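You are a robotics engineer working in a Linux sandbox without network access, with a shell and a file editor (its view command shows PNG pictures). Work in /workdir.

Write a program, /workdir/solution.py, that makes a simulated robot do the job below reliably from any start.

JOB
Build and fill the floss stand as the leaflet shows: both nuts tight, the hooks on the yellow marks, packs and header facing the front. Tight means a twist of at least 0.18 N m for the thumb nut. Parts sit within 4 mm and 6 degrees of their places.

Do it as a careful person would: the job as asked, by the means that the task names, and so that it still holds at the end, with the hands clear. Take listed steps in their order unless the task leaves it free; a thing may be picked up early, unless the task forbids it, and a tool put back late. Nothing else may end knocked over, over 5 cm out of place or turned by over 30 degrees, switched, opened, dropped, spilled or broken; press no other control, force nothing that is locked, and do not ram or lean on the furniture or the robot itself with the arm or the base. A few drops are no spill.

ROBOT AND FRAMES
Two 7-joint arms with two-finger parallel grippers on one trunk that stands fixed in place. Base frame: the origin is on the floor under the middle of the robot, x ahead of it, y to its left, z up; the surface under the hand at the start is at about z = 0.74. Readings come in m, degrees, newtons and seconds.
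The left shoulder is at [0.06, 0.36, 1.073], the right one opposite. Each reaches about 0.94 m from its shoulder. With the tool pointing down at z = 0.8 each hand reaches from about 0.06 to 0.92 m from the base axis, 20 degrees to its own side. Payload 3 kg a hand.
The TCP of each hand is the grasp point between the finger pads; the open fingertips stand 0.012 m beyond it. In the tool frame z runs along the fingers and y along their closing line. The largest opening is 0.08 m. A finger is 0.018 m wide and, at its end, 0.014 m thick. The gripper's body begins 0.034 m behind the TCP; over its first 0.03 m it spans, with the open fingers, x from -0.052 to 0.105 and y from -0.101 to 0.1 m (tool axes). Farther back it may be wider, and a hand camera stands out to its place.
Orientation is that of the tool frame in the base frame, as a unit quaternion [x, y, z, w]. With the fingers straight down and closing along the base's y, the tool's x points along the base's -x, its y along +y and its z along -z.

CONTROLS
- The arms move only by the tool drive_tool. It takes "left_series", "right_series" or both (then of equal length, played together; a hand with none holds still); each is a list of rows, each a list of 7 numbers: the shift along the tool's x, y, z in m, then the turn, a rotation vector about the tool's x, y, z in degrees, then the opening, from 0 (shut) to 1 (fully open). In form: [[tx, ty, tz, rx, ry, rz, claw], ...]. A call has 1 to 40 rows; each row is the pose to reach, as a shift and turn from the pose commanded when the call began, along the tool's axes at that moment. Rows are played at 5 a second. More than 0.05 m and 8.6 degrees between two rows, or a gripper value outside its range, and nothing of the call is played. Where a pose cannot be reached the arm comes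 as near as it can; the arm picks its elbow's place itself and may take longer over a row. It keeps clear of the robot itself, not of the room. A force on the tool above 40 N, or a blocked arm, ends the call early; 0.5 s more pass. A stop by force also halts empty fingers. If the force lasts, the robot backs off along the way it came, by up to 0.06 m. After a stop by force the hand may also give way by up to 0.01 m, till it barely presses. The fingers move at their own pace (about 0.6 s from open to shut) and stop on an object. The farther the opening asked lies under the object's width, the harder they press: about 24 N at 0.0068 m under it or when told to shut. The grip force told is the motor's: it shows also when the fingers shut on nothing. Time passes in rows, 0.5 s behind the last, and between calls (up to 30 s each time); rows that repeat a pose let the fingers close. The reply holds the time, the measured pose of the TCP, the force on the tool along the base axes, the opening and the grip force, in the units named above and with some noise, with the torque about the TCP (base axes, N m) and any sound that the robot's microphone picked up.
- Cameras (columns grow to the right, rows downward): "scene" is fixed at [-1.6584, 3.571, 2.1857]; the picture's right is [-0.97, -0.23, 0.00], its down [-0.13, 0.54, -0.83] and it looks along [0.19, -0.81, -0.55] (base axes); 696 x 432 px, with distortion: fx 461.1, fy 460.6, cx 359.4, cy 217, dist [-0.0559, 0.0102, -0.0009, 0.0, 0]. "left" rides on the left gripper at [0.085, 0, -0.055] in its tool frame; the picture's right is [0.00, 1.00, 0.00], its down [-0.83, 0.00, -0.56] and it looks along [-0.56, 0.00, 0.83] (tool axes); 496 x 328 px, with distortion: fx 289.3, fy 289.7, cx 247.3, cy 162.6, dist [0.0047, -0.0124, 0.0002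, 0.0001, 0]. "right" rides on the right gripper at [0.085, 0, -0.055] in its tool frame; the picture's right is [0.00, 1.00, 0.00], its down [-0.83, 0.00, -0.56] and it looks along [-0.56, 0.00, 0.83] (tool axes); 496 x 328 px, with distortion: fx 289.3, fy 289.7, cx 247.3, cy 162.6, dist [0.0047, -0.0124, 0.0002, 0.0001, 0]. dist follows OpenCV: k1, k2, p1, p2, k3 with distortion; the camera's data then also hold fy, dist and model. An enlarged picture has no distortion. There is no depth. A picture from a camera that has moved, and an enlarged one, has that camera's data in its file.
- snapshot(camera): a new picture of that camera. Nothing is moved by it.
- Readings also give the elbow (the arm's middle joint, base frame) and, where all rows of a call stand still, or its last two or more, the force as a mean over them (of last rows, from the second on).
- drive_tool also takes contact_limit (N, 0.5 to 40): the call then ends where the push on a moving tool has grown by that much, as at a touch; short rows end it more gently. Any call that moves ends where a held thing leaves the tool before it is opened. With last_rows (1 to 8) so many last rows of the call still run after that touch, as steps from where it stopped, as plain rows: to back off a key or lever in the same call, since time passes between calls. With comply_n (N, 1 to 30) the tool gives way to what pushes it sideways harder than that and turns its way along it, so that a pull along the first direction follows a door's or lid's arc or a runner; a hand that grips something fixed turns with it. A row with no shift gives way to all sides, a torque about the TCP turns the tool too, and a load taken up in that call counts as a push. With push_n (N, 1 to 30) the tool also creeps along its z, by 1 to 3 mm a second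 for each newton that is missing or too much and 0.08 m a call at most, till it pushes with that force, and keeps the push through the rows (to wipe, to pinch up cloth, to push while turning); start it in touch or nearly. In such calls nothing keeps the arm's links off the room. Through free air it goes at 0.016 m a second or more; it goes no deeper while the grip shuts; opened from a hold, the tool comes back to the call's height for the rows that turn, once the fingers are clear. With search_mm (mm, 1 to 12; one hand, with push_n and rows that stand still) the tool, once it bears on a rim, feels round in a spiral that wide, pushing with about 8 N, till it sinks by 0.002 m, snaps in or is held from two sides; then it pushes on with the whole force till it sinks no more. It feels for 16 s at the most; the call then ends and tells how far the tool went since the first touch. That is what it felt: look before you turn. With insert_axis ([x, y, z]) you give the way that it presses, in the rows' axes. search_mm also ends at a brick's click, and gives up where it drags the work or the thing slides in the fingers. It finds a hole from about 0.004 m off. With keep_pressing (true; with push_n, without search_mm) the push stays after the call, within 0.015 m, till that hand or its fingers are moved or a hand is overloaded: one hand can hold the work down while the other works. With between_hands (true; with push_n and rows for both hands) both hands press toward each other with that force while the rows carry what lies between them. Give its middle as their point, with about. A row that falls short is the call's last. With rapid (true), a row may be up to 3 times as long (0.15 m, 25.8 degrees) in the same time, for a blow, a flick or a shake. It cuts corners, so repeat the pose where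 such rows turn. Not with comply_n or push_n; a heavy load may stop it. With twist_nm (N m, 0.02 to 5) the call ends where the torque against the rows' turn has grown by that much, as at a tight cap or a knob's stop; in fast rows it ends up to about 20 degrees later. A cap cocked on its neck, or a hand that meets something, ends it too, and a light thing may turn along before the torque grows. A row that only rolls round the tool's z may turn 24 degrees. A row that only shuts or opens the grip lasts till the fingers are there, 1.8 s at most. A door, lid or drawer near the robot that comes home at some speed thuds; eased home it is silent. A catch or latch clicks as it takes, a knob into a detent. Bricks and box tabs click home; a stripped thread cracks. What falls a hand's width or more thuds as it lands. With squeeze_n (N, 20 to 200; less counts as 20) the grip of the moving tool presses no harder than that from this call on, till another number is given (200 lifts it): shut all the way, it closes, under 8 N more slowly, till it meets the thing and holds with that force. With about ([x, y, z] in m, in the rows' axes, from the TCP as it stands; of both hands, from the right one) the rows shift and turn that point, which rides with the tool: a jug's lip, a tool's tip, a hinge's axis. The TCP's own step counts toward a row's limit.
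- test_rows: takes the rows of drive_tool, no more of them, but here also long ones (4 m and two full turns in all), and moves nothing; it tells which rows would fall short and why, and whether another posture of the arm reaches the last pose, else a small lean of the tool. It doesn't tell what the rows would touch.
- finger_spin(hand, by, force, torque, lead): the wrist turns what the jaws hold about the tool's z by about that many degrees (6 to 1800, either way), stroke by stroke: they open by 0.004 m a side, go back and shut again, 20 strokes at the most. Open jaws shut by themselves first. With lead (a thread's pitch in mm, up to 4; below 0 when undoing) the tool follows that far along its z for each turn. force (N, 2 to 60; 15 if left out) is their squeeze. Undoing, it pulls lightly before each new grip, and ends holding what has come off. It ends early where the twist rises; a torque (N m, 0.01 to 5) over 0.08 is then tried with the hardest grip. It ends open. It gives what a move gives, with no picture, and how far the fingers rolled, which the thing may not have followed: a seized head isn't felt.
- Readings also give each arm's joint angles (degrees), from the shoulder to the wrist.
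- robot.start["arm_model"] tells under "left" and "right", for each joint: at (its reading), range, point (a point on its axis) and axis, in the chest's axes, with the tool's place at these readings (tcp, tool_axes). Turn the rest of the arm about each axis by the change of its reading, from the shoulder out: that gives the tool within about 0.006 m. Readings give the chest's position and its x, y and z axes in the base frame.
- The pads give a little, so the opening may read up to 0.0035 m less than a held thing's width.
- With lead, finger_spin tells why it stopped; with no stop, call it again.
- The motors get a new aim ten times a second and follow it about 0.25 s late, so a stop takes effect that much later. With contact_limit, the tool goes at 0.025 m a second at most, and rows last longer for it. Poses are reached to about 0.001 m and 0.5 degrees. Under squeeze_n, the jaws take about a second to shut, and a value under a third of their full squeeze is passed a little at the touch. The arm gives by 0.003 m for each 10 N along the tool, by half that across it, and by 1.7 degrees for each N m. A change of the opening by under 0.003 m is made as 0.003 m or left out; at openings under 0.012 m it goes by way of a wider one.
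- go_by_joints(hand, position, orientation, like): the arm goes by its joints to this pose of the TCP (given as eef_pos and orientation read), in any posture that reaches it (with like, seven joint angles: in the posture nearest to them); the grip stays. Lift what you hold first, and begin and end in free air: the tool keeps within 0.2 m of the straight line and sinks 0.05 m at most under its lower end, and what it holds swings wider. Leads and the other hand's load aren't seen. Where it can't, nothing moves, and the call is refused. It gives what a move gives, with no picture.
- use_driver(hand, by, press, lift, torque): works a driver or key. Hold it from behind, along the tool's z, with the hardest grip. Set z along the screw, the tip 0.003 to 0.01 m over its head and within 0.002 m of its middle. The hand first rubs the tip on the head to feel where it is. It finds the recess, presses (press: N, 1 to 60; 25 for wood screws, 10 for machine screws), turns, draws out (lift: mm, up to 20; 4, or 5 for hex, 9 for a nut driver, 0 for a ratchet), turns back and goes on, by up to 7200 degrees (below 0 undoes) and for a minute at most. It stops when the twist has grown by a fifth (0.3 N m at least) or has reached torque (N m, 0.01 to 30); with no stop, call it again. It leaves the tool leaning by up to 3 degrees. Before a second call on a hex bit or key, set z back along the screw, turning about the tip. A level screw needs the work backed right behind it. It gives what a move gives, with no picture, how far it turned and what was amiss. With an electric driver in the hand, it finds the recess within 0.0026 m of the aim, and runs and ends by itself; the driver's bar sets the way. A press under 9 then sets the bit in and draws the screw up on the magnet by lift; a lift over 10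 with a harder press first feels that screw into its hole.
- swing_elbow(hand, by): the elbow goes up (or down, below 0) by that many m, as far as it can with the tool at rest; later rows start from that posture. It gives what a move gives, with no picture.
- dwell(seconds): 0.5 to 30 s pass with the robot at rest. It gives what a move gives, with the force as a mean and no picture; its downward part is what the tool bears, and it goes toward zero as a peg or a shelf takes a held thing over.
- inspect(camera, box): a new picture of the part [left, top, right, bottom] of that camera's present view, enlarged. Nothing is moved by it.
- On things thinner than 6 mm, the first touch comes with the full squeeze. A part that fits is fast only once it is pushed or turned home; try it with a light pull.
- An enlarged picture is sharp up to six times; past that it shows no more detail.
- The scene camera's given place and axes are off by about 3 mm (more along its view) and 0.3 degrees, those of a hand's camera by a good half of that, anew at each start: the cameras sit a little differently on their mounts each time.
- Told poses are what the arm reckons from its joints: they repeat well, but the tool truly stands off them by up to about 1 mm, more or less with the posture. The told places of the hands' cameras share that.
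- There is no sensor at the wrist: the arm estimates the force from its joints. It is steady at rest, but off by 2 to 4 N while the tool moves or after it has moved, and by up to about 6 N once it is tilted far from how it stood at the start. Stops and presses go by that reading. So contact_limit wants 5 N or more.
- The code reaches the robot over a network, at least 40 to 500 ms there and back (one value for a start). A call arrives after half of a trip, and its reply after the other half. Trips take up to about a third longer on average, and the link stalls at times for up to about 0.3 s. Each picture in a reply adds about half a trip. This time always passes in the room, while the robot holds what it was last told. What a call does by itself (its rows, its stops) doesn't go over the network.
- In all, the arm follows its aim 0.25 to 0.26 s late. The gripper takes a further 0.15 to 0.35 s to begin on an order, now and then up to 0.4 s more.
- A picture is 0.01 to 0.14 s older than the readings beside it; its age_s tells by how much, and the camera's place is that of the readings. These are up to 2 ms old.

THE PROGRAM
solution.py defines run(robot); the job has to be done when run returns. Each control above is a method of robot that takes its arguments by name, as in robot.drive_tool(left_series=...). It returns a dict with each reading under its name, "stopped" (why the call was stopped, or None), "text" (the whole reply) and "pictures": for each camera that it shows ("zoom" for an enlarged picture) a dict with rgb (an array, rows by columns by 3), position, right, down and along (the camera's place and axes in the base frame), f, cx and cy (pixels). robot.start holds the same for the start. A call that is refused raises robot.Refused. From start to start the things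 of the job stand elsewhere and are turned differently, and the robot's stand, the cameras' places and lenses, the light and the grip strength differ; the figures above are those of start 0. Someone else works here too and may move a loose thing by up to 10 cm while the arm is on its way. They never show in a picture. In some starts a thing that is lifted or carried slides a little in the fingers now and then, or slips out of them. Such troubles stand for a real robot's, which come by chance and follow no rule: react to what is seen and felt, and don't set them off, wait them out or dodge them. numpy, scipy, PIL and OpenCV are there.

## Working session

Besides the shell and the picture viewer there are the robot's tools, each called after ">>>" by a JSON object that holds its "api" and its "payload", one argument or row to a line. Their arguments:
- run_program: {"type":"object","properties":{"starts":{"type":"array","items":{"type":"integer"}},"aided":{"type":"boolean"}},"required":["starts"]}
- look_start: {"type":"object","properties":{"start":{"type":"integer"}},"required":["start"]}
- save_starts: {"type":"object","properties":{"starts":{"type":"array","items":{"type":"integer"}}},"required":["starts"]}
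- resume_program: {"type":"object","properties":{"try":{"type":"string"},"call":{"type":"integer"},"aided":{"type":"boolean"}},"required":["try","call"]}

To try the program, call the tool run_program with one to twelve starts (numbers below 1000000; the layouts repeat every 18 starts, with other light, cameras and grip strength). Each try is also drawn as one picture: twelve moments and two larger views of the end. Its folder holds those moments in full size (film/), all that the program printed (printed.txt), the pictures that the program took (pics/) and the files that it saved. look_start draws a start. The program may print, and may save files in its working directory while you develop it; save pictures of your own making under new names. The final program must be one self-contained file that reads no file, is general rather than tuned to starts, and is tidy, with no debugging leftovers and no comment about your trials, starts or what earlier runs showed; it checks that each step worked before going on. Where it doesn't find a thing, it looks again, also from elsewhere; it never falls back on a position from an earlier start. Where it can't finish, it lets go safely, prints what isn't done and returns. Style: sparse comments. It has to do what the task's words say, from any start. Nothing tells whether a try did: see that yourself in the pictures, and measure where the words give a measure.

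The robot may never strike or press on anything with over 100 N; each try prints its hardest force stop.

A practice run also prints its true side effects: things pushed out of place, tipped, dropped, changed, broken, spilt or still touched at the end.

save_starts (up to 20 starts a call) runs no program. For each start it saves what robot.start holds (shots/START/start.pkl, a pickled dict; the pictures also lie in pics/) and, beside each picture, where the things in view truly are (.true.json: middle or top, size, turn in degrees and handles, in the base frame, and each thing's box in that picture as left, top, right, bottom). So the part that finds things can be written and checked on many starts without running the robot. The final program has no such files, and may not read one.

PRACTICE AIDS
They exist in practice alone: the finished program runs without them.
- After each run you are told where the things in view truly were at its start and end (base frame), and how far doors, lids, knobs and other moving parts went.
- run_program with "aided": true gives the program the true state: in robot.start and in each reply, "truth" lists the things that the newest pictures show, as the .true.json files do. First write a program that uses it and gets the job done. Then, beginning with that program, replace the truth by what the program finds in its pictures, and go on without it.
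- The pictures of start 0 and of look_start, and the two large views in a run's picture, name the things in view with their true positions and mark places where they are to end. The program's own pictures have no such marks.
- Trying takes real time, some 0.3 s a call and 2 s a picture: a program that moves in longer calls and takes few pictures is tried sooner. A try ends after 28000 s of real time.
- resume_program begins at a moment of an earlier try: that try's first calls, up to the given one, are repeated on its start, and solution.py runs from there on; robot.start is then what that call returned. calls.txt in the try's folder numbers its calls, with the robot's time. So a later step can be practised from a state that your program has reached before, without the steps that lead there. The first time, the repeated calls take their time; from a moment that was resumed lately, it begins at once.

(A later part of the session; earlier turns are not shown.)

```bash
cd /workdir; sed -n 1,330p job.py
```

```text
YAWS = np.arange(-48, 49, 4)
FLAT = (4, 4, 0, 0, 0, 3)
MIDDLE = np.array([0.6, 0, TABLE_Z])
NUT_TORQUE = 0.3
ATTEMPTS = 24
AWKWARD = 10.5  # the cost of a hold from which on a part is slid to a better place first
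Hold = namedtuple("Hold", "cost hand grasp")
Relay = namedtuple("Relay", "grasp T")


class Seat:
    """Where a part goes: its way in on the frame, and the spots (things with points) that it is lined up with."""

    def __init__(self, frame, way, spots, field, force, press=4, sag=0, threaded=False):
        self.frame, self.local, self.spots, self.field = frame, np.array(way), spots, field
        self.force, self.press, self.sag, self.threaded = force, press, sag, threaded

    @property
    def way(self):
        return self.frame.T @ self.local

    @property
    def goal(self):
        return self.way[-1] @ turn("y", -self.sag)

    def miss(self, part, T):
        """How far (mm at its middle, degrees) a pose of the part is from its place."""
        middle = pose(part.shape.ball[0])
        return min((apart(T @ twin @ middle, self.goal @ middle) for twin in part.kind.twins), key=sum)

    def way_out(self, part):
        """Poses that free the part where it is caught on the way in, else none."""
        way = self.way
        for k in range(len(way) - 1, 0, -1):
            points = np.linspace(way[k, :3, 3], way[k - 1, :3, 3], 30)[:-3]
            point = min(points, key=lambda point: np.linalg.norm(point - part.at()))
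            if np.linalg.norm(point - part.at()) < 6 * MM and part.T[:3, 2] @ way[k, :3, 2] > 0.96:
                return [pose(T[:3, 3] - point) @ part.T for T in way[k - 1::-1]]
        return []


def cheapest(holds):
    return min(holds, key=lambda hold: hold.cost, default=Hold(np.inf, None, None))


def near(T, poses):
    return any((apart(T, other) < (10, 12)).all() for other in poses)


def span(part):
    """The width (mm) of a picture that shows the whole part."""
    return 3.4 * part.shape.ball[1] / MM


class Sight:
    """What is known of the things on the table, and the looks that keep it true."""

    def __init__(self, robot):
        self.table, self.things = Thing("table", TABLE, pose((0.52, 0, TABLE_Z))), []
        self.hands = self.left, self.right = [Hand(robot, side, self.table, self.things) for side in ("left", "right")]
        self.left.other, self.right.other = self.right, self.left

    def add(self, thing):
        self.things.append(thing)
        return thing

    def around(self, *things):
        return [(t.shape, t.T) for t in self.things if t not in things]

    def nearer(self, point):
        return self.left if point[1] > 0 else self.right

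    def spot(self, hand, outlook, wanted):
        """Poses of upright things, each given by name, shape, ranges of x and y, turns and number."""
        found = {}
        for x, y, z in ((0, 0, 0), (0, 70, 30), (0, -70, 30), (70, 0, 0), (-60, 0, 0)):
            hand.visit(shift(x, y, z) @ outlook)
            view = hand.photo()
            for name, shape, xs, ys, yaws, count in wanted:
                if name not in found:
                    fits = [fit(shape, T, [view], FLAT) for score, T in search(shape, view, TABLE_Z, xs, ys, yaws, count) if score > 0.2]
                    if sum(quality > 0.4 for _, quality in fits) == count:
                        found[name] = [T for T, _ in fits]
            missing = [name for name, *_ in wanted if name not in found]
            if not missing:
                return [T for name, *_ in wanted for T in found[name]]
        raise Trouble("not found: " + ", ".join(missing))

    def survey(self):
        left, right = self.hands
        outlooks = [pose((0.555, 0.28 * hand.sign, 1.135)) @ aim() for hand in self.hands]
        for hand, outlook in zip(self.hands, outlooks):
            hand.open(FULL_OPENING)
            hand.travel(outlook)
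            hand.calibrate()
        block, rail, *nuts = self.spot(left, outlooks[0], [
            ("post block", POST_BLOCK, (.7, 1.02), (0, .42), YAWS, 1),
            ("hook holder", HOOK_HOLDER, (.52, .85), (.15, .47), YAWS, 1),
            ("nuts", NUT, (.55, 1.05), (.1, .56), [0], 2)])
        rack, slot = self.spot(right, outlooks[1], [
            ("pack holder", PACK_HOLDER, (.52, .86), (-.47, -.17), YAWS, 1),
            ("header", Shape().add(HEADER_HOLDER).add(HEADER, HEADER_SLOT), (.66, 1.02), (-.47, -.07), YAWS, 1)])
        self.posts = self.fill(Thing("post block", POST_BLOCK, block), [POST_KIND] * 2, POST_SLOTS)
        self.hooks = self.fill(Thing("hook holder", HOOK_HOLDER, rail), [HOOK_KIND] * 3, HOOK_SLOTS)
        self.header, = self.fill(Thing("header holder", HEADER_HOLDER, slot), [HEADER_KIND], [HEADER_SLOT])
        self.nuts = [self.add(Part(NUT_KIND, T)) for T in sorted(nuts, key=lambda T: np.linalg.norm(T[:3, 3] - left.shoulder))]
        with suppress(Trouble):
            self.add(Thing("leaflet", LEAFLET, *self.spot(right, outlooks[1], [("leaflet", LEAFLET, (.8, 1.1), (-.25, .25), YAWS / 2, 1)])))
        rack = Thing("pack holder", PACK_HOLDER, rack)
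        view, = right.views(rack.at(z=60), 340, heading(rack.T), 18, 0.3)
        slots = max(permutations(PACK_SLOTS), key=lambda slots: sum(
            view.tint(kind.shape, rack.T @ slot) for kind, slot in zip(PACK_KINDS, slots)))
        self.packs = self.fill(rack, PACK_KINDS, slots)
        base, bar = self.spot(right, pose((0.52, -0.03, 1.12)) @ aim(0, -5), [
            ("base", BASE, (.66, .87), (-.1, .1), YAWS / 2, 1),
            ("bar", BAR, (.5, .72), (-.22, .2), YAWS / 2, 1)])
        self.base, self.bar = self.add(Thing("base", BASE, base)), self.add(Part(BAR_KIND, bar))
        self.refine(self.table, [right.photo()], (12, 0, 0, 0, 0, 1))

    def fill(self, holder, kinds, slots):
        self.add(holder)
        return [self.add(Part(kind, holder.T @ slot, holder)) for kind, slot in zip(kinds, slots)]

    def refine(self, thing, views, sigma, frame=None, least=0.5):
        T, quality = fit(thing.shape, thing.T, views, sigma, frame, self.around(thing))
        if quality >= least:
            thing.T = T
        return quality >= least

    def track(self, hand, thing):
        """Finds a holder or the base anew, as it may have been moved."""
        x, y, _ = thing.at()
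        for yaw, pitch in ((0, 0), (-25, 15), (25, 15)):
            view, = hand.views(thing.middle(), None, hand.bearing(thing.at()) + yaw, pitch, 0.42)
            for _, T in search(thing.shape, view, TABLE_Z, both(0.13, x), both(0.13, y), heading(thing.T) + YAWS / 2, 3):
                T, quality = fit(thing.shape, T, [view], FLAT)
                if quality > 0.6 and view.tint(thing.shape, T) > 0.4:
                    thing.T = T
                    return
        raise Trouble(f"the {thing.name} is not to be found")

    def glance(self, part):
        """Tells whether the part is still about where it was seen, and measures it anew."""
        hand, holder, point = self.nearer(part.middle()), part.holder, part.middle()
        if not holder or part.parent is not holder:
            return self.refine(part, hand.views(point, span(part) + 80, hand.bearing(point), 0, 0.26), FLAT, pose(point))
        for _ in range(2):
            views = hand.views(part.middle(), 330, heading(holder.T), 18, 0.28)
            if self.refine(holder, views, FLAT):
                return self.refine(part, views, (1, 2.5, .5, .6, 1.2, 1.5), least=0.4)
            self.track(hand, holder)
        return False

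    def rank(self, part, poses, views, homes):
        """The poses fitted to the pictures, with their scores, the best first. Only at its homes may a part be in something."""
        shape, others, ranked = part.shape, self.around(), []
        for T in poses:
            T, quality = fit(shape, T, views, (4, 4, 5, 8, 8, 5), pose(apply(T, shape.ball[0])), others)
            depth = -min(clearance(shape, [T], others)[0], apply(T, shape.dots)[:, 2].min() - TABLE_Z)
            gap = 0 if near(T, homes) else max(depth, fall(shape, T, others, TABLE_Z))
            ranked.append((np.sqrt(quality * likeness(shape, T, views, others)) / (1 + (gap / (10 * MM)) ** 4), T))
        return sorted(ranked, key=lambda item: -item[0])

    def stereo(self, point, field, yaw, pitch, distance):
        hand = self.nearer(point)
        views = hand.views(point, field, hand.bearing(point) + yaw, pitch, distance, both(260 * distance))
        for view in views:
            view.ignore([*self.around(), (TABLE, self.table.T)])
        return views

    def sightings(self, part, homes):
        """Poses at which the part seems to lie, with their scores, from looks in ever wider circles."""
        shape, last = part.shape, part.middle()
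        grid = np.array([*product(range(-160, 161, 5), range(-160, 161, 5), (1, 14, 28))]) * MM
        ring = [(0.16 * np.cos(a), 0.16 * np.sin(a), 0, -10) for a in np.radians([180, 90, -90, 0, 135, -135, 45, -45])]
        for x, y, yaw, pitch in ((0, 0, 0, -10), (0, 0, 45, 10), (0, 0, -45, 10), *ring):
            point = np.r_[np.clip(last[:2] + (x, y), (0.58, -0.5), (0.9, 0.5)), TABLE_Z]
            with suppress(Trouble):
                views = self.stereo(point + 0.03 * UP, 500, yaw, pitch, 0.38)
                poses = hunt(shape, [shape.laid(R, point) for R in part.kind.lies], views, grid, 20) + homes
                ranked = [(score * 0.8 ** part.missed(T), T) for score, T in self.rank(part, poses, views, homes)]
                poses = [T for score, T in sorted(ranked, key=lambda item: -item[0]) if score > 0.25]
                for _ in range(2):
                    if poses:
                        middle = apply(poses[0], shape.ball[0])
                        alike = [np.linalg.norm(apply(T, shape.ball[0]) - middle) < shape.ball[1] for T in poses]
                        views = self.stereo(middle, span(part) + 30, yaw, pitch + 10, 0.27)
                        yield self.rank(part, [*compress(poses, alike)][:8], views, homes)[0]
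                        poses = [T for T, close in zip(poses, alike) if not close]

    def seek(self, part, seat):
        """Finds a part that fell or was moved, however it lies."""
        if part in self.things:
            self.things.remove(part)
        homes = [*seat.way[1:], *(part.holder.T @ part.slot @ T for T in part.kind.perches if part.holder)]
        best, T = 0.45, None
        for score, guess in self.sightings(part, homes):
            if score > best:
                best, T = score, guess
                if score > 0.68 or not part.kind.card:
                    break
        if T is None:
            part.misses.clear()
            raise Trouble(f"the {part.name} is not to be found")
        if seat.threaded:
            T = T @ turn("z", np.degrees(np.arctan2(T[2, 1], T[2, 0])))
        height = apply(T, part.shape.dots)[:, 2].min() - TABLE_Z
        part.attach(None, pose(-height * UP) @ T if height < 4 * MM and not near(T, homes) else T)
        self.add(part)

    def register(self, view, point, part, target=None):
        """Shifts the view's camera so that the stand, and most of all the target, appear where they are taken to be."""
        stand = Shape()
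        for thing in self.things:
            if thing is not part and thing.root() is self.base:
                stand.add(thing.shape, thing.T)
        seen, quality = fit(stand, np.eye(4), [view], (3, 3, 3, .1, .1, .1), pose(point), [(part.shape, part.T)])
        view.T = inv(seen) @ view.T
        if target:
            seen, _ = fit(target.shape, target.T, [view], (.7, .7, .7, 0, 0, 0), pose(point), self.around(target), wide=False)
            view.T = target.T @ inv(seen) @ view.T
        return quality > 0.4

    def observe(self, hand, seat, whim):
        """Pictures of the held part at its seat from two sides; none if the stand is not in its place."""
        eye, part, views = hand.other, hand.held, []
        spots = [(target, target.at(*point)) for target, point in seat.spots]
        subjects = [(thing, thing.dots(point, seat.field * MM / 2)) for target, point in spots for thing in (target, part)]
        for vantage in eye.vantages(np.mean([point for _, point in spots], axis=0), subjects, whim):
            eye.visit(vantage)
            for target, point in spots:
                views.append(eye.photo(point, seat.field))
                if not self.register(views[-1], point, part, target):
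                    return []
        return views

    def locate(self, hand, views):
        """Measures how the held part sits in the fingers; tells whether it was seen."""
        part, sigma = hand.held, np.array([3, 2, 3, .3, 2.5, .3])
        fits = [(*fit(part.shape, raised(part.T, -slide), views, doubt * sigma, hand.T, self.around(part)), odds)
                for slide, doubt, odds in ((0, 1, 1), (0, 3, 0.9), (SLIDE / 2, 1.5, 0.9), (SLIDE, 1.5, 0.9))]
        T, quality, _ = max(fits, key=lambda item: item[1] * item[2])
        if quality > 0.38:
            part.T = T
        return quality > 0.38

    def check_print(self, part, views):
        poses = [part.T, *(part.T @ flip for flip in part.kind.flips)]
        tints = [np.mean([view.tint(part.shape, T, self.around(part)) for view in views]) for T in poses]
        if max(tints) > tints[0] + 0.3:
            part.T = poses[np.argmax(tints)]
            raise Trouble(f"the {part.name} is the wrong way round")

    def confirm(self, part, seat, eye=None):
        """Tells whether the part sits in its place on the stand."""
        point, field = apply(seat.goal, part.shape.ball[0]), span(part) + 70
        for yaw in (0, 30, -30):
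            view, = [eye.photo(point, field)] if eye and not yaw else self.nearer(point).views(point, field, yaw, 30, 0.34)
            if self.register(view, point, part):
                frame = pose(point, view.T[:3, :3])
                T, quality = fit(part.shape, seat.goal, [view], (3, 3, 0.5, 2, 2, 2), frame, self.around(part))
                if quality > 0.4 and (seat.miss(part, T) < ((1.8, 20) if seat.threaded else (3.5, 5.5))).all():
                    part.attach(seat.frame, seat.goal)
                    return True
        return False


class Job(Sight):
    def __init__(self, robot):
        super().__init__(robot)
        self.robot, self.random = robot, np.random.default_rng(0)

    def steps(self):
        """The leaflet's steps: each part with its seat."""
        base, bar, posts, hooks = self.base, self.bar, self.posts, self.hooks
        steps = [(post, Seat(base, [shift(0, y, z) for z in (60, 8)], [(base, (0, y, 58))], 140, 10))
                 for post, y in zip(posts, both(125))]
        steps += [(bar, Seat(base, [shift(z=189), shift(z=148)], [(post, (0, 0, 172)) for post in posts], 140, 10))]
        steps += [(nut, Seat(bar, [shift(0, y, z) for z in (41, 20)], [(post, (0, 0, 172))], 100, 5, -2, threaded=True))
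                  for nut, post, y in zip(self.nuts, posts[::-1], (125, -125))]
        steps += [(hook, Seat(bar, [shift(0, y, 52), shift(0, y, 20)], [(bar, (-20, y, 35))], 170, 6, sag=DROOP))
                  for hook, y in zip(hooks, (-75, 0, 75))]
        hanging = turn("y", DROOP) @ shift(z=4) @ turn("y", -6.8) @ shift(z=-104)
        wire = [shift(*point) @ hanging for point in (WIRE_TIP - (13, 0, 0), WIRE_TIP, WIRE_BEND, (-44, 0, WIRE_Z), (-44, 0, WIRE_Z - 2))]
        steps += [(pack, Seat(hook, wire, [(hook, (-70, 0, -10))], 170, 5, 0))
                  for pack, hook in sorted(zip(self.packs, hooks[::-1]), key=lambda pair: abs(pair[0].at()[1]))]
        return steps + [(self.header, Seat(bar, [shift(z=49.5), shift(z=23.5)], [(bar, (0, 0, 45))], 220, 25))]

    def way_up(self, part, seat, lean=np.eye(4)):
        """The poses that get a gripped part clear of where it rests."""
        T = part.T @ lean
        return seat.way_out(part) or [pose((T[:3, 2] if T[2, 2] > 0.94 else UP) * part.kind.lift * MM) @ T]

    def picks(self, part, seat, grasps):
        """All ways to get hold of the part."""
        if part.parent in self.hands:
            return [Hold(0, part.parent, Grasp(inv(part.local), part.parent.thickness))]
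        ends = {id(g.lean): [self.way_up(part, seat, g.lean)[-1], part.T @ g.lean] for g in grasps}
        ways = np.array([ends[id(g.lean)] for g in grasps])
        whim = 2 * part.missed(part.T)
        return [Hold(cost + grasp.flaw + whim * self.random.random(), hand, grasp) for hand in self.hands
                for cost, grasp in zip(hand.effort(part, grasps, ways), grasps) if cost < np.inf]

    def seatings(self, hand, part, seat, grasps):
        """For each grasp and each of the part's twins, the cost of putting it in its seat."""
        grasps = [grasp._replace(T=twin @ grasp.T) for grasp in grasps for twin in part.kind.twins]
        costs = np.full(len(grasps), np.inf)
        fit_for = [k for k, g in enumerate(grasps) if not seat.threaded or g.T[2, 2] < -0.995 and g.T[2, 3] > 14.5 * MM]
        if fit_for:
            costs[fit_for] = hand.effort(part, [grasps[k] for k in fit_for], seat.way)
        return costs.reshape(-1, len(part.kind.twins))

    def varied(self, holds, count):
        return sorted(holds, key=lambda hold: hold.cost + 4 * self.random.random())[:count]

    def plan(self, part, seat):
        """The hold to take the part by, and how the other hand takes it over if it has to."""
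        for grasps in (part.kind.usual, part.kind.grasps):
            picks = self.picks(part, seat, grasps)
            cost, direct = self.best_pick(picks, 150, lambda hand, some: self.seatings(hand, part, seat, some).min(1))
            if cost < 12:
                return direct, None
            if picks and seat.threaded and part.T[2, 2] > 0.95:
                return cheapest(picks), None
        relay = self.relay(part, seat, picks, cost - 4)
        if relay or direct.hand:
            return relay or (direct, None)
        poses = self.places(part, part.kind.rests[0], 35 * MM, MIDDLE)[:12]
```

```bash
cd /workdir; sed -n 331,700p job.py
```

```text
        _, turning = self.best_pick(picks, 60, lambda hand, some: [self.layings(hand, part, g, poses).min(initial=50) for g in some])
        return turning, None

    def best_pick(self, picks, count, sequel):
        """The pick that costs least together with its sequel, and that cost."""
        options = [(np.inf, cheapest([]))]
        for hand in {hold.hand for hold in picks}:
            own = self.varied([hold for hold in picks if hold.hand is hand], count)
            options += [(hold.cost + cost, hold) for hold, cost in zip(own, sequel(hand, [hold.grasp for hold in own]))]
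        return min(options, key=lambda option: option[0])

    def relay(self, part, seat, picks, most):
        """The best hold from which the other hand can take the part for its seat, and where they meet."""
        kind, pairs = part.kind, []
        for giver in {hold.hand for hold in picks}:
            orbits = kind.grasps[::len(kind.twins)]
            costs = self.seatings(giver.other, part, seat, orbits).min(1)
            seatings = self.varied([Hold(cost + g.flaw, giver.other, g) for cost, g in zip(costs, orbits) if cost < np.inf], 200 // len(kind.twins))
            seatings = [hold._replace(grasp=hold.grasp._replace(T=twin @ hold.grasp.T)) for hold in seatings for twin in kind.twins]
            for pick in self.varied([hold for hold in picks if hold.hand is giver], 25):
                fingers = hand_shape(round(pick.grasp.thickness), PLAY)
                for thickness in {hold.grasp.thickness for hold in seatings}:
                    some = [hold for hold in seatings if hold.grasp.thickness == thickness]
                    tools = np.array([hold.grasp.T for hold in some])
                    gaps = np.min([clearance(hand_shape(round(thickness), PLAY), tools @ shift(z=-a), [(fingers, pick.grasp.T @ shift(z=-b))])
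                                   for a, b in ((0, 0), (25, 0), (0, 25))], axis=0)
                    pairs += [(pick.cost + hold.cost + 6 * np.exp(-gap / (4 * MM)), pick, hold) for hold, gap in zip(some, gaps) if gap > 2 * MM]
        spots = self.random.uniform((0.45, -0.05, 0.98), (0.62, 0.05, 1.12), (1500, 3))
        meetings = np.array([*map(pose, spots, Rotation.random(len(spots), random_state=self.random).as_matrix())]) @ pose(-part.shape.ball[0])
        best = None
        for cost, pick, hold in sorted(pairs, key=lambda pair: pair[0])[:15]:
            good = np.ones(len(meetings), bool)
            for _, hand, grasp in (pick, hold):
                z = (meetings @ grasp.T)[:, :3, 2]
                good &= (z[:, 0] > -0.2) & (hand.sign * z[:, 1] < -0.2) & (z[:, 2] < 0.2)
            if good.any() and cost < most:
                poses = meetings[good][:60]
                costs = cost + sum(hand.effort(part, [grasp] * len(poses), poses[:, None]) for _, hand, grasp in (pick, hold))
                eye = np.tile((hold.grasp.T @ shift(z=-50) @ MOUNT)[:3, 3], (len(part.shape.dots), 1))
                costs += 8 * hand_shape(round(pick.grasp.thickness)).hides(pick.grasp.T, part.shape.dots, eye).mean()
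                if costs.min() < most:
                    most, best = costs.min(), (pick, Relay(hold.grasp, poses[costs.argmin()]))
        return best

    def reach(self, hand, part, grasp):
        """Brings the open fingers round the part, guided by the hand's own camera."""
        hand.thickness = grasp.thickness
        hand.open(grasp.thickness + PLAY + 2 * apart(grasp.lean @ grasp.T, grasp.T)[0])
        hand.visit(part.T @ grasp.lean @ grasp.T @ shift(z=-50))
        point = (part.T @ grasp.T)[:3, 3]
        point += unit(part.middle() - point) * min(np.linalg.norm(part.middle() - point), 20 * MM)
        sigma = (2.5, 2.5, 2.5, 1.5, 1.5, 1.5) if part.parent in self.hands else (2, 2, .4, .5, .5, 1.2)
        edge_on = part.kind.card and abs(part.T[2, 0]) > 0.9
        if not edge_on and not self.refine(part, [hand.photo(point, np.clip(span(part), 80, 190))], sigma, pose(point), 0.35):
            raise Trouble(f"the {part.name} is not where it was")
        goal = part.T @ grasp.lean @ grasp.T
        hand.go(goal @ shift(z=-32))
        if hand.feel(goal, step=0.005, force=10):
            raise Trouble(f"the fingers met something at the {part.name}")
        hand.settle(goal)

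    def grip(self, hand, part, grasp):
        self.reach(hand, part, grasp)
        hand.open(0)
        if not -2.5 < hand.width - grasp.thickness < 1.5:
            raise Trouble(f"the {part.name} was not gripped")
        part.attach(hand, hand.T @ inv(grasp.T))

    def take(self, hand, part, grasp, seat):
        hand.other.park()
        part.misses.append(part.middle())
        self.grip(hand, part, grasp)
        if hand.feel(*(T @ grasp.T for T in self.way_up(part, seat)), force=30, step=0.005):
            hand.release(part.T)
            raise Trouble(f"the {part.name} is stuck")
        part.misses.clear()

    def hand_over(self, giver, relay):
        part, taker = giver.held, giver.other
        taker.park()
        giver.travel(relay.T @ inv(part.local))
        self.grip(taker, part, relay.grasp)
        giver.release()
        giver.park()

    def places(self, part, rest, margin, middle):
        """Free poses of the part on the table, the nearest to the middle first."""
        points = sorted((np.array([x, y, TABLE_Z]) for x in np.arange(0.58, 0.86, 0.02) for y in np.arange(-0.44, 0.45, 0.02)),
                        key=lambda point: np.linalg.norm(point - middle))
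        turns = [turn("z", yaw) @ rest @ twin for twin in part.kind.twins[:4] for yaw in range(0, 360, 30)]
        poses = np.array([part.shape.laid(R, point) for point in points[:150:3] for R in turns])
        return poses[clearance(part.shape, poses, self.around(part)) > margin]

    def layings(self, hand, part, grasp, poses):
        """For each of the poses, the cost of putting the part down there."""
        return hand.effort(part, [grasp] * len(poses), np.stack([shift(z=15) @ poses, poses], 1)) if len(poses) else np.zeros(0)

    def lay_down(self, hand, side=0.0):
        """Puts the held part on a free spot in the middle of the table, or toward one side."""
        part, middle = hand.held, MIDDLE + (0, 0.06 * side, 0)
        for rest, margin in product([*part.kind.rests, np.eye(4)], (35 * MM, 10 * MM)):
            poses = self.places(part, rest, margin, middle)[:300]
            costs = self.layings(hand, part, Grasp(inv(part.local), hand.thickness), poses)
            costs += 20 * np.linalg.norm(poses[:, :3, 3] - middle, axis=1)
            if costs.min(initial=np.inf) < 12:
                goal = poses[costs.argmin()]
                hand.other.park()
                hand.travel(raised(goal, 15) @ inv(part.local))
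                hand.feel(raised(goal, -1.5) @ inv(part.local), force=6)
                return hand.release(goal)
        raise Trouble(f"there is no room to put the {part.name} down")

    def rays(self, part):
        """Straight ways to slide a fallen part along, and how much nearer each station is to a good place.

        For a card that is over the table's edge, where its faces can be gripped; for other parts, the open table."""
        centre, edge = part.at(*part.kind.humps[0][0]), self.table.at()[0]
        front = centre[0] - apply(part.T, part.shape.dots)[:, 0].min()
        nearest = edge + (max(14 * MM, front - 30 * MM) if part.kind.card else front + 20 * MM)

        def gaps(shifts):
            poses = np.array([*map(pose, shifts.reshape(-1, 3))]) @ raised(part.T, 4)
            return clearance(part.shape, poses, self.around(part)).reshape(shifts.shape[:-1])

        x, y = np.meshgrid(nearest + np.arange(45) * 0.01, np.arange(-60, 61) * 0.01, indexing="ij")
        room = gaps(np.dstack([x - centre[0], y - centre[1], 0 * x]))
        toll = np.float32(1 + 30 * (room < 2 * MM) + 3 * np.exp(-room.clip(0) / 0.01))
        good = (x == nearest) & (room > 0.015) if part.kind.card else (x < 0.68) & (room > 0.04)
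        distance = np.where(good & (np.abs(y) < 0.58), 0, 1e4).astype(np.float32)
        for _ in range(200):
            distance = np.minimum(distance, cv2.erode(distance, cv2.getStructuringElement(cv2.MORPH_CROSS, (3, 3))) + toll)
        angles = np.radians(np.arange(0, 360, 15))
        shifts = np.c_[np.cos(angles), np.sin(angles), 0 * angles][:, None] * np.arange(22)[:, None] * 0.015
        shifts[:, 1:, :2] = np.clip(centre[:2] + shifts[:, 1:, :2], (nearest, -0.6), (nearest + 0.44, 0.6)) - centre[:2]
        room = gaps(shifts)
        nodes = np.rint((centre + shifts - (nearest, -0.6, 0)) / 0.01).astype(int)
        left = distance[nodes[..., 0].clip(0, 44), nodes[..., 1].clip(0, 120)]
        return shifts, (left[0, 0] - left - 0.15 * np.arange(22)) * np.cumprod(room > min(room[0, 0], 3 * MM) - 1.5 * MM, axis=1)

    def slide(self, part):
        """Draws a fallen part toward a better place with the fingertips; tells whether there was a way."""
        shifts, gains = self.rays(part)
        tops = [part.at(*point) + UP * radius * MM for point, radius in part.kind.humps]
        tools = np.array([pose(top) @ aim(yaw, pitch) @ shift(-7 * np.sign(pitch), 0, -12)
                          for top in tops for pitch in (0, 20, -20, -35, -50) for yaw in range(0, 360, 30)])
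        flaws = 5 * (1 + tools[:, 2, 2]) + 40 * np.linalg.norm(tools[:, :3, 3] - tops[0], axis=1)
        fingers, options = hand_shape(DRAG_OPENING), []
        for hand in self.hands:
            starts = np.minimum(*(hand.leeway(poses, fingers, (part, hand.other)) for poses in (tools, shift(z=8) @ tools @ shift(z=-35))))
            usable = [k for k in np.argsort(flaws + 4 * self.random.random(len(tools))) if starts[k] > MM and tools[k, 2, 3] < TABLE_Z + 0.055]
            for k, ray in product(usable[:20], np.argsort(-gains.max(1))[:5]):
                count = gains[ray].argmax() + 1
                gaps = np.minimum.accumulate(hand.leeway([pose(s) @ tools[k] for s in shifts[ray, :count]], fingers, (part, hand.other)))
                options += [(gains[ray, n] - flaws[k] - 4 * np.exp(-gaps[n] / (4 * MM)), hand, tools[k], shifts[ray, 1:n + 1])
                            for n in range(count) if gaps[n] > MM and gains[ray, n] > 0]
        if options:
            _, hand, tool, way = max(options, key=lambda option: option[0])
            hand.other.park()
            part.misses.append(part.middle())
            hand.drag(tool, way)
            part.T = pose(way[-1]) @ part.T
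            self.things.remove(part)
        return bool(options)

    def line_up(self, hand, seat):
        """Carries the held part to the start of its way in; tells whether this hand can seat it."""
        part = hand.held
        costs = self.seatings(hand, part, seat, [Grasp(inv(part.local), hand.thickness)])[0]
        if costs.min() == np.inf:
            return False
        part.local = part.local @ inv(part.kind.twins[costs.argmin()])
        hand.other.park()
        for whim in (0, 0.2, 0.5, 0.7):
            start = seat.way[0] @ inv(part.local)
            if (apart(hand.T, start) > (15, 10)).any():
                hand.travel(raised(start, SLIDE - 5))
            hand.feel(start, force=10)
            views = self.observe(hand, seat, whim)
            if not views:
                self.track(hand.other, self.base)
                hand.other.park()
            elif self.locate(hand, views):
                self.check_print(part, views)
                if seat.threaded:
                    part.T = pose(part.at()) @ turn("z", heading(part.T))
                miss = apart(part.T, seat.way[0])
                hand.settle(seat.way[0] @ inv(part.local))
                if (miss < (6, 2.5)).all():
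                    return True
        raise Trouble(f"the {part.name} could not be lined up")

    def insert(self, hand, seat):
        part = hand.held
        *way, goal = seat.way
        tools = [T @ inv(part.local) for T in (*way, raised(goal, -seat.press))]
        for depth in (3, 5.5, 8):
            hand.go(pose(unit(way[0][:3, 3] - seat.way[1, :3, 3]) * -depth * MM) @ tools[0], step=0.004)
        touched = hand.feel(*tools[1:], force=seat.force, step=0.002 if seat.threaded else 0.004)
        if touched and seat.threaded and apart(part.T, goal)[0] > 9:
            hand.grope(seat.force)
        if touched and apart(part.T, goal)[0] > (9 if seat.threaded else 4.5):
            hand.go(*(T @ inv(part.local) for T in self.way_up(part, seat)), step=0.005)
            raise Trouble(f"the {part.name} did not go in")
        if seat.threaded:
            self.tighten(hand, part, seat)
        else:
            hand.release(seat.goal)

    def tighten(self, hand, nut, seat):
        nut.attach(None, seat.goal)
        nut.tight = False
        for _ in range(5):
            stopped = hand.read(self.robot.finger_spin(hand=hand.side, by=1800, force=15, torque=NUT_TORQUE, lead=1.0))
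            if stopped:
                nut.tight = "rose to the torque" in stopped
                break
        hand.opening = hand.width
        hand.go(raised(hand.T, 40))

    def advance(self, part, seat, lost):
        """Takes the part one stage toward its seat; tells whether it is in place."""
        if part.parent not in self.hands:
            if lost or part not in self.things or not self.glance(part):
                self.seek(part, seat)
            if seat.threaded and seat.way_out(part):
                _, hand, grasp = cheapest(self.picks(part, seat, part.kind.usual[:len(part.kind.twins)]))
                hand.other.park()
                self.reach(hand, part, grasp)
                self.tighten(hand, part, seat)
                return part.tight and self.confirm(part, seat)
            if (seat.miss(part, part.T) < (8, 8)).all() and self.confirm(part, seat):
                return True
        (cost, hand, grasp), relay = self.plan(part, seat)
        if not part.parent and cost > AWKWARD - 3 * part.missed(part.T) and self.slide(part):
            return False
        if not hand:
            part.misses.append(part.middle())
            raise Trouble(f"the {part.name} cannot be reached")
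        if not hand.held:
            self.take(hand, part, grasp, seat)
        if relay:
            self.hand_over(hand, relay)
            hand = hand.other
        if not self.line_up(hand, seat):
            self.lay_down(hand, np.sign(seat.goal[1, 3]))
            return False
        self.insert(hand, seat)
        if seat.threaded and not part.tight or not self.confirm(part, seat, hand.other):
            raise Trouble(f"the {part.name} does not sit right")
        return True

    def install(self, part, seat, lost=False):
        for _ in range(ATTEMPTS):
            try:
                if self.advance(part, seat, lost):
                    return
                lost = False
            except (Trouble, self.robot.Refused) as trouble:
                print(f"Trying again: {trouble}")
                lost = not part.holder or part.parent is not part.holder
                self.free_hands()
        raise Trouble(f"the {part.name} could not be put in place")

    def free_hands(self):
        for hand in self.hands:
            with suppress(Trouble, self.robot.Refused):
                if not hand.held:
                    hand.withdraw()

    def finish(self):
        for hand in self.hands:
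            with suppress(Trouble, self.robot.Refused):
                if hand.held:
                    self.lay_down(hand)
            with suppress(Trouble, self.robot.Refused):
                hand.park()


def run(robot):
    job, left = Job(robot), None
    try:
        job.survey()
        steps = job.steps()
        left = [part for part, _ in steps]
        for part, seat in steps:
            job.install(part, seat)
            left.remove(part)
        for part, seat in steps:
            if part.kind.card and not job.confirm(part, seat):
                left = [part]
                job.install(part, seat, lost=True)
        print("The stand is built and filled.")
    except (Trouble, robot.Refused) as trouble:
        print(f"Stopped: {trouble}. Not done: " + (", ".join(part.name for part in left) if left else "the whole job"))
    job.finish()
```

```bash
cd /workdir; sed -i 's/if max(tints) > tints\[0\] + 0.3:/if max(tints) > tints[0] + 0.15:/' job.py; grep -n "tints\[0\]" job.py; cat mockall.sh; cat mock.py; cat dev.py; cat trial0.py
```

```text
252:        if max(tints) > tints[0] + 0.15:
#!/bin/bash
cd /workdir; export OMP_NUM_THREADS=1 OPENBLAS_NUM_THREADS=1
python3 mock.py $@ 0 2 4 6 8 10 12 14 16 > v/m1.txt 2>&1 &
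python3 mock.py $@ 1 3 5 7 9 11 13 15 17 > v/m2.txt 2>&1; wait
cat v/m1.txt v/m2.txt | cut -c1-${W:-600} | head -60
"""kinematic dry run of the job on the 18 layouts: python3 mock.py [layouts]"""
import sys,glob,json,pickle,traceback,time
import numpy as np
src=''.join(open(f).read() for f in ('vis.py','parts.py','arm.py','job.py'))
def layout(k):
    T={}
    ts=[]
    for f in glob.glob(f'shots/{k}/pics/*.true.json'):
        d=json.load(open(f)); ts+=d if isinstance(d,list) else d.get('things',d)
    for f in glob.glob(f'runs/00[78]_start{k+18}/data.pkl'):
        d=pickle.load(open(f,'rb')); ts+=d['start']
    for t in ts:
        l=T.setdefault(t['name'],[])
        if all(np.linalg.norm(np.subtract(t['centre'],u['centre']))>0.01 for u in l): l.append(t)
    return T

def dry(k,verbose,drop):
    G={};exec(src,G)
    pose,turn,shift,inv=(G[n] for n in('pose','turn','shift','inv'))
    L=layout(k);rng=np.random.default_rng(k+100*drop)
    def P(n,off=0,i=0):
        t=L[n][i];return pose((*t['centre'][:2],.74))@turn('z',t['yaw']+90)@shift(off)
    if 'post block' not in L:
        c=np.mean([t['centre'] for t in L['stand post']],0);L['post block']=[dict(centre=c,yaw=L['stand post'][0]['yaw'])]
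    L.setdefault('stand base',[dict(centre=[.725,0,.76],yaw=-90)])
    L.setdefault('header holder',L['header card'])
    known={id(G['POST_BLOCK']):[P('post block')],id(G['HOOK_HOLDER']):[P('hook holder',12)],id(G['NUT']):[P('thumb nut',0,i) for i in(0,1)],
      id(G['PACK_HOLDER']):[P('pack holder')],id(G['BASE']):[P('stand base',40)],id(G['BAR']):[P('cross bar')],id(G['LEAFLET']):[pose((.98,0,.74))]}
    G['search']=lambda shape,view,h,xs,ys,yaws,count=1:[(.9,T) for T in known.get(id(shape),[P('header holder')])][:count]
    G['fit']=lambda shape,T,*a,**k:(pose((.53,0,.74)) if shape is G['TABLE'] else T,1.0)
    G['View'].tint=lambda *a:0.5+0.5*rng.random()
    Rot=G['Rotation'];J=[];out=[]
    G['print']=lambda *a:out.append('!'+' '.join(a).replace('Trying again: the ','')) if 'slipped' not in a[0] else 0
    H=G['Hand'];Job=G['Job']
    class R:
        Refused=ZeroDivisionError;calls=0;pics=0;fuse=None
        def __init__(s):
            st=pickle.load(open(f'shots/{k}/start.pkl','rb'))
            s.T={h:pose(st[h+'_eef_pos'],Rot.from_quat(st[h+'_orientation']).as_matrix()) for h in('left','right')};s.w=dict(left=.08,right=.08)
            s.start=s.reply();s.start['pictures']={h:s.pic(h) for h in s.T}
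        def reply(s,**kw):
            r=dict(stopped=None,text='');s.calls+=1
            for h,T in s.T.items():
                r.update({h+'_eef_pos':T[:3,3],h+'_orientation':Rot.from_matrix(T[:3,:3]).as_quat(),h+'_width':s.w[h],h+'_joint angles':getattr(J[0],h).posture(T)[0] if J and hasattr(J[0],'random') else [0]*7})
            return {**r,**kw}
        def pic(s,h):
            C=s.T[h]@G['MOUNT'];s.pics+=1
            return dict(rgb=np.full((324,496,3),100,np.uint8),position=C[:3,3],right=C[:3,0],down=C[:3,1],along=C[:3,2],f=289,cx=247,cy=162)
        def inspect(s,camera,box): return dict(pictures=dict(zoom=s.pic(camera)))
        def finger_spin(s,**kw): return s.reply(stopped='the twist at the wrist rose to the torque asked for')
        def drive_tool(s,left_series=None,right_series=None,**kw):
            h='left' if left_series else 'right';rows=left_series or right_series;prev=np.eye(4)
            hand=getattr(J[0],h);stop=None
            if drop and hand.held and id(hand.held) not in dropped and len(rows)>6 and not kw:
                rows=rows[:rng.integers(1,len(rows))];stop='the held thing left the tool';dropped.add(id(hand.held))
            for r in rows:
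                D=G['twist'](np.r_[r[:3],np.radians(r[3:6])]);d,a=G['apart'](prev,D);prev=D
                assert d<=50 and a<=8.6,(d,a)
                st=hand.strain(s.T[h]@D)
                if st>1.03: out.append(f'STRAIN{st:.2f}')
            s.T[h]=s.T[h]@D;s.w[h]=r[6]*.08 or hand.thickness/1000
            if kw.get('contact_limit')==5 and abs(r[6]-.1)<.01: s.T[h]=shift(z=9)@s.T[h];stop='as much as was asked'
            if verbose>1:print(h[0],len(rows),(s.T[h][:3,3]*1000).round(),hand.posture(s.T[h])[0].round(),'st',round(st,3),kw or '')
            return s.reply(stopped=stop)
        def __getattr__(s,n): return lambda **kw:s.reply()
    dropped=set()
    init=Job.__init__
    def hook(self,robot): J.append(self);init(self,robot)
    Job.__init__=hook
    def fallen(self,part,c,name):
        i=rng.integers(len(part.kind.rests)) if name!='post' else 0
        if name=='pack' and rng.random()<.8: i=1
        for n in range(500):
            R=turn('z',rng.random()*360 if name not in('bar','header','pack') else rng.normal()*25)@part.kind.rests[i]
            p=np.r_[c[:2]+rng.normal(size=2)*(.015+n*.0002)+(R[:2,2]*.06 if name in('post','pack','header') else 0),.7401+.008*rng.integers(2)]
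            T=part.shape.laid(R,p);gap=G['clearance'](part.shape,[T],self.around(part))[0]
            if p[0]>.545 and gap>0 and (p[2]<.745 or gap<.001): break
        return T,i
    def seek(self,part,seat):
        if part in self.things: return
        if id(part) in slid:
            slid.remove(id(part));T=part.shape.laid(part.T,np.r_[part.middle()[:2],.7401])
            if G['clearance'](part.shape,[T],self.around())[0]>0: part.T=T
            return self.add(part)
        T,i=fallen(self,part,part.middle(),part.name.split()[-1])
        part.attach(None,T);self.add(part);out.append(f'<r{i} {part.middle()[0]*1000:.0f},{part.middle()[1]*1000:.0f}>')
    Job.seek=seek
    plan=Job.plan;sl=Job.slide;slid=set()
    def s2(self,part):
        t=time.time();a=part.middle();r=sl(self,part);d=(part.middle()-a)*1000
        if r: slid.add(id(part))
        elif verbose: print([(t.name,(t.at()*1000).round()[:2].tolist(),round(G['heading'](t.T)),round(G['clearance'](part.shape,[part.T],[(t.shape,t.T)])[0]*1000)) for t in self.things if G['clearance'](part.shape,[part.T],[(t.shape,t.T)])[0]<.05],self.rays(part)[1].max())
        out.append(f'slide({d[0]:.0f},{d[1]:.0f}{",%.0fs"%(time.time()-t) if time.time()-t>8 else ""})' if r else 'NOSLIDE');return r
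    Job.slide=s2
    def p2(self,part,seat):
        t=time.time();h,relay=plan(self,part,seat);t=time.time()-t
        out.append(f"{part.name.split()[-1][:2]}:"+(f"{h.hand.side[0]}{h.cost:.0f}{'R' if relay else ''}" if h.hand else '-')+(f'({t:.0f}s)' if t>12 else ''))
        if verbose and h.hand: print('plan',part.name,h.hand.side,round(h.cost,1),'flaw',round(h.grasp.flaw,2),(h.grasp.T[:3,3]*1000).round(),'z',h.grasp.T[:3,2].round(2),'y',h.grasp.T[:3,1].round(2),bool(relay),round(t,1))
        return h,relay
    Job.plan=p2
    inst=Job.install
    def i2(self,part,seat):
        out.append('|')
        if ONLY and part.name.split()[-1] not in ONLY: return part.attach(seat.frame,seat.goal)
        try: inst(self,part,seat)
        except G['Trouble']:
            out.append('GIVEUP')
            for h in self.hands:
                if h.held: h.held.attach(None,h.held.T)
                r.T[h.side]=h.T=h.aimed=pose((.68,.46*h.sign,1.1))@G['aim']()
            if part not in self.things: self.add(part)
            part.attach(seat.frame,seat.goal)
    Job.install=i2;G['ATTEMPTS']=7
    rt=H.route;DUMP=[]
    def r2(self,goal):
        t=time.time()
        try: w=rt(self,goal)
        except G['Trouble']:
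            if not DUMP:
                DUMP.append(1);print('NOWAY',self.side,(self.T[:3,3]*1000).round(),self.posture(self.T)[0].round(),round(self.strain(self.T),2),'->',(goal[:3,3]*1000).round(),self.posture(goal)[0].round(),round(self.strain(goal),2),(self.room([self.T,goal])*1000).round())
                for P in self.glide([G['raised'](self.T,100),G['raised'](goal,50),goal],.06)[::3]: print('    ',(P[:3,3]*1000).round(),self.posture(P)[0].round(),round(self.strain(P),2),round(self.room([P])[0]*1000))
            raise
        if self.held and verbose:
            P=np.array(self.glide(w,.015));M=(P@self.held.local@pose(self.held.shape.ball[0]))[:,:3,3];g=self.room(P)
            print('   route',self.held.name,f'len {np.linalg.norm(np.diff(M,axis=0),axis=1).sum():.2f} z mean {M[:,2].mean():.3f} max {M[:,2].max():.3f} end {M[-1,2]:.3f} x min {M[:,0].min():.3f} start {M[0,0]:.3f} gap {g[len(g)//4:-len(g)//4].min()*1000:.0f} {time.time()-t:.1f}s')
        return w
    H.route=r2
    ld=Job.lay_down
    def l2(self,*a): out.append('lay');return ld(self,*a)
    Job.lay_down=l2
    if verbose:
        va=H.vantages
        def v2(self,point,*a):
            r=va(self,point,*a);print('   vantages',[(round(G['heading'](T@inv(G['aim']()))),round(np.degrees(np.arccos(-T[2,2]))),round(np.linalg.norm((T@G['MOUNT'])[:3,3]-point),2)) for T in r]);return r
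        H.vantages=v2
    r=R();t0=time.time()
    try: G['run'](r)
    except Exception as e:
        tb=traceback.extract_tb(e.__traceback__);print(k,repr(e),[f'{f.name}:{src.splitlines()[f.lineno-1].strip()[:90]}' for f in tb if f.filename=='<string>'][1:][-3:])
    print(k,r.calls,r.pics,f'{time.time()-t0:.0f}s',__import__('re').sub(r'(\| )+','| ',' '.join(out)).replace('!The stand is built and filled.','OK')[:900])
a=sys.argv[1:];ONLY=[x[2:] for x in a if x.startswith('-o')];verbose=a.count('-v');drop=sum(int(x[2:]) for x in a if x.startswith('-d'))
for k in [int(x) for x in a if x[0]!='-'] or range(18): dry(k,verbose,drop);sys.stdout.flush()


# ---------------- development only ----------------
import pickle, time, sys, traceback
np.set_printoptions(precision=2, suppress=True, linewidth=220)
LOG = open("log.txt", "w")
def log(*a):
    print(*a, file=LOG, flush=True)
def six(T):
    d = untwist(T); return np.r_[d[:3] / MM, np.degrees(d[3:])]
def swivel(side, r):
    S = np.array([.06, .36 if side == "left" else -.36, 1.073]); T = pose(r[side + "_eef_pos"], Rotation.from_quat(r[side + "_orientation"]).as_matrix())
    d = T[:3, 3] - .207 * T[:3, 2] - S; d = unit(d - .088 * unit(d - d @ T[:3, 2] * T[:3, 2])); e = np.array(r[side + "_elbow"]) - S
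    up = unit(np.array([0, 0, 1.]) - d[2] * d); return np.degrees(np.arctan2(e @ np.cross(up, d), e @ up))
FAULTS, DROPPED, JOB, RNG = {}, set(), [], np.random.default_rng(0)
class Spy:
    def __init__(s, robot):
        s.r = robot; s.start = robot.start; s.Refused = robot.Refused; s.n = 0; s.truth = {}
        global RNG
        RNG = np.random.default_rng(int(abs(robot.start["left_eef_pos"][0]) * 1e5))
        if "left" not in (s.start.get("pictures") or {}):
            s.start = dict(robot.dwell(seconds=0.5))
            s.start["pictures"] = {h: robot.snapshot(camera=h)["pictures"][h] for h in ("left", "right")}
    def __getattr__(s, name):
        f = getattr(s.r, name)
        def call(**kw):
            r = None
            if name == "drive_tool" and JOB and len(kw) == 1:
                (key, rows), = kw.items(); hand = getattr(JOB[0], key[:-7]); part = hand.held
                if part and len(rows) > 5 and rows[0][6] == 0 and FAULTS.get(part.name.split()[-1], 0) > 0 and id(part) not in DROPPED:
                    FAULTS[part.name.split()[-1]] -= 1; DROPPED.add(id(part))
                    rows = rows[:RNG.integers(1, len(rows))]; wide = min((hand.thickness + 22) / 80, 1)
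                    r = dict(f(**{key: rows + [rows[-1][:6] + [wide]] * 4 + [rows[-1]] * 5})); r["stopped"] = "the held thing left the tool (injected)"
            try: r = r or f(**kw); s.n += 1
            except s.Refused as e: log("REFUSED", name, str(e)[:200]); raise
            if r.get("truth"): s.truth = r["truth"]
            if name in ("inspect", "snapshot"):
                return r
            side = kw.get("hand") or ("left" if "left_series" in kw else "right")
            opts = {k: v for k, v in kw.items() if not k.endswith("_series")}
            rows = kw.get(side + "_series", [])
            if name == "test_rows":
                log(s.n, name, r["text"]); return r
            o = " ".join(f"{k[:4]}={v}" for k, v in opts.items() if k not in ("hand", "position", "like", "orientation"))
            stop = (r["stopped"] or "").replace("the force on the tool changed by as much as was asked; the commanded pose now lies on the row's line, as far along as the tool got", "touch").replace("stopped in ", "")
            log(f"#{s.n} {name[:2]} {side[0]}{len(rows)} {o} {' '.join(f'{v*1000:.1f}' for v in r[side+'_eef_pos'])} F={' '.join(f'{v:.0f}' for v in r[side+'_ft_force'])} w={r[side+'_width']*1000:.1f} j={' '.join(f'{v:.0f}' for v in r[side+'_joint angles'])} sw={swivel(side, r):.0f}", "STOP " + stop if stop else "")
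            extra = [l for l in r["text"].split("\n") if l and not l.startswith(("time_s", "left_", "right_", "chest", "truth", "hardest", "stop")) and "joints allow" not in l]
            if extra: log("   NOTE", " | ".join(extra)[:300])
            return r
        return call
def draw(view, items):
    im = cv2.resize(view.rgb[:, :, ::-1], None, fx=2, fy=2, interpolation=cv2.INTER_CUBIC).copy()
    for shape, T, others, col in items:
        P, _, _ = view.outline(shape, T, others, gap=3.0)
        for u in view.project(P):
            cv2.circle(im, tuple(np.rint((u + 0.5) * 2 - 0.5).astype(int)), 1, col, -1)
    return im[::-1, ::-1]
_fit = fit
FITS = [0]; QUIET = []; RANKS = [0]
def fit(shape, T, views, sigma, frame=None, others=(), wide=True):
    R, q = _fit(shape, T, views, sigma, frame, others, wide)
    if QUIET: return R, q
    FITS[0] += 1
    name = next((k for k, v in globals().items() if v is shape), None) or next((k.name.replace(" ", "_") for k in PACK_KINDS if k.shape is shape), "?")
    f = T if frame is None else frame
    c = lambda v: " ".join(f"{x:.1f}" for x in v)
    log(f"   fit{FITS[0]} {name} q={q:.2f} d={c(((R @ inv(T) @ f)[:3,3]-f[:3,3])*1000)} r={c(six(R @ inv(T))[3:])} at={c(R[:3,3]*1000)}")
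    for k, v in enumerate(views):
        cv2.imwrite(f"fit{FITS[0]:03d}_{k}.jpg", draw(v, [(shape, R, others, (0, 0, 255))]))
    pickle.dump((name, shape.__dict__, T, [(dict(rgb=v.rgb, f=v.f, cx=v.centre[0], cy=v.centre[1]), v.T, [(s.__dict__, B) for s, B in v.blockers]) for v in views], sigma, frame, [(s.__dict__, B) for s, B in others], R), open(f"fit{FITS[0]:03d}.pkl", "wb"))
    return R, q
def wrap(cls, name):
    def deco(g):
        f = getattr(cls, name); setattr(cls, name, lambda *a, **k: g(f, *a, **k))
    return deco
@wrap(Job, "__init__")
def _(f, self, robot): JOB[:] = [self]; f(self, robot)
@wrap(Sight, "rank")
def _(f, self, part, poses, views, homes):
    QUIET.append(1); t = time.process_time(); r = f(self, part, poses, views, homes); QUIET.pop(); RANKS[0] += 1
    log(f"   rank{RANKS[0]} {part.name} {time.process_time() - t:.0f}s", *(f"[{s:.2f} at {' '.join(f'{v*1000:.0f}' for v in apply(T, part.shape.ball[0]))} up {' '.join(f'{v:.1f}' for v in T[2, :3])}]" for s, T in r[:3]))
    for k, v in enumerate(views): cv2.imwrite(f"rank{RANKS[0]:02d}_{k}.jpg", draw(v, [(part.shape, r[0][1], self.around(), (0, 0, 255))]))
    pickle.dump((part.name, poses, [(dict(rgb=v.rgb, f=v.f, cx=v.centre[0], cy=v.centre[1]), v.T, [(s.__dict__, B) for s, B in v.blockers]) for v in views], [(s.__dict__, B) for s, B in self.around()], r), open(f"rank{RANKS[0]:02d}.pkl", "wb"))
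    return r
@wrap(Sight, "seek")
def _(f, self, part, seat):
    n, last = RANKS[0], part.middle(); key = dict(green="mint", blue="waxed", pink="berry").get(part.name.split()[0], part.name)
    try: return f(self, part, seat)
    finally:
        m = part.middle(); ts = [t for t in self.left.robot.truth if key in t["name"] and "holder" not in t["name"] and "block" not in t["name"]]
        t = min(ts, key=lambda t: np.linalg.norm(t["centre"] - m), default=None); c = lambda v: " ".join(f"{x:.0f}" for x in v)
        log(f"SEEK {part.name} from {c(last * 1000)} ranks {n + 1}-{RANKS[0]}", f"at {c(m * 1000)} up {' '.join(f'{v:.1f}' for v in part.T[2, :3])}" if part in self.things else "NONE",
            t and f"err {c((m - t['centre']) * 1000)} tilt {t['tilt']}")
        pickle.dump([(t.name, t.T, t is part, t.root() is self.base) for t in self.things], open(f"seek{RANKS[0]:02d}.pkl", "wb"))
@wrap(Job, "plan")
def _(f, self, part, seat):
    t = time.process_time(); h, relay = r = f(self, part, seat)
    log(f"PLAN {part.name} none" if not h.hand else f"PLAN {part.name} {h.hand.side} cost {h.cost:.1f} at {h.grasp.T[:3, 3] * 1000} z {h.grasp.T[:3, 2]} t={h.grasp.thickness} relay {relay and (relay.grasp.T[:3, 3] * 1000, relay.grasp.T[:3, 2])} {time.process_time() - t:.0f}s")
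    return r
@wrap(Hand, "drag")
def _(f, self, tool, shifts):
    log(f"DRAG {self.side} tilt {np.degrees(np.arccos(min(1, -tool[2, 2]))):.0f} by {shifts[-1][0] * 1000:.0f} {shifts[-1][1] * 1000:.0f}"); return f(self, tool, shifts)
@wrap(Job, "install")
def _(f, self, part, seat, *a):
    log(f"INSTALL {part.name} from call {self.robot.n}"); return f(self, part, seat, *a)
@wrap(Sight, "confirm")
def _(f, self, part, seat, *a):
    r = f(self, part, seat, *a); log(f"CONFIRM {part.name} {r}"); return r
_print = print
def print(*a, **k):
    if "file" not in k: _print("SAY", *a, file=LOG, flush=True)
    _print(*a, **k)
_run = run
def run(robot):
    t0 = time.process_time()
    try:
        (globals().get("trial") or _run)(Spy(robot))
    except Exception:
        e = sys.exc_info(); m = f"CRASH {e[1]!r} " + " > ".join(f"{f.name}:{f.line[:60]}" for f in traceback.extract_tb(e[2])[1:][-5:]); log(m); print(m[:110])
    log("cpu", time.process_time() - t0)
ATTEMPTS = 16
class Gone(Exception): pass
@wrap(Sight, "seek")
def _(f, self, part, seat):
    try: return f(self, part, seat)
    except Trouble: raise Gone()
def trial(robot):
    job = Job(robot); job.survey(); steps = job.steps()
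    for k, (part, seat) in enumerate(steps):
        if k in SKIP or seat.frame.root() is not job.base or k == 2 and any(p.root() is not job.base for p in job.posts): continue
        try: job.install(part, seat)
        except (Trouble, Gone) as e:
            print("GIVEN UP"); job.finish()
            if any(h.held for h in job.hands): return
    job.finish()
print = lambda *a, **k: _print(*a, **k) if "file" in k else log("SAY", *a)
```

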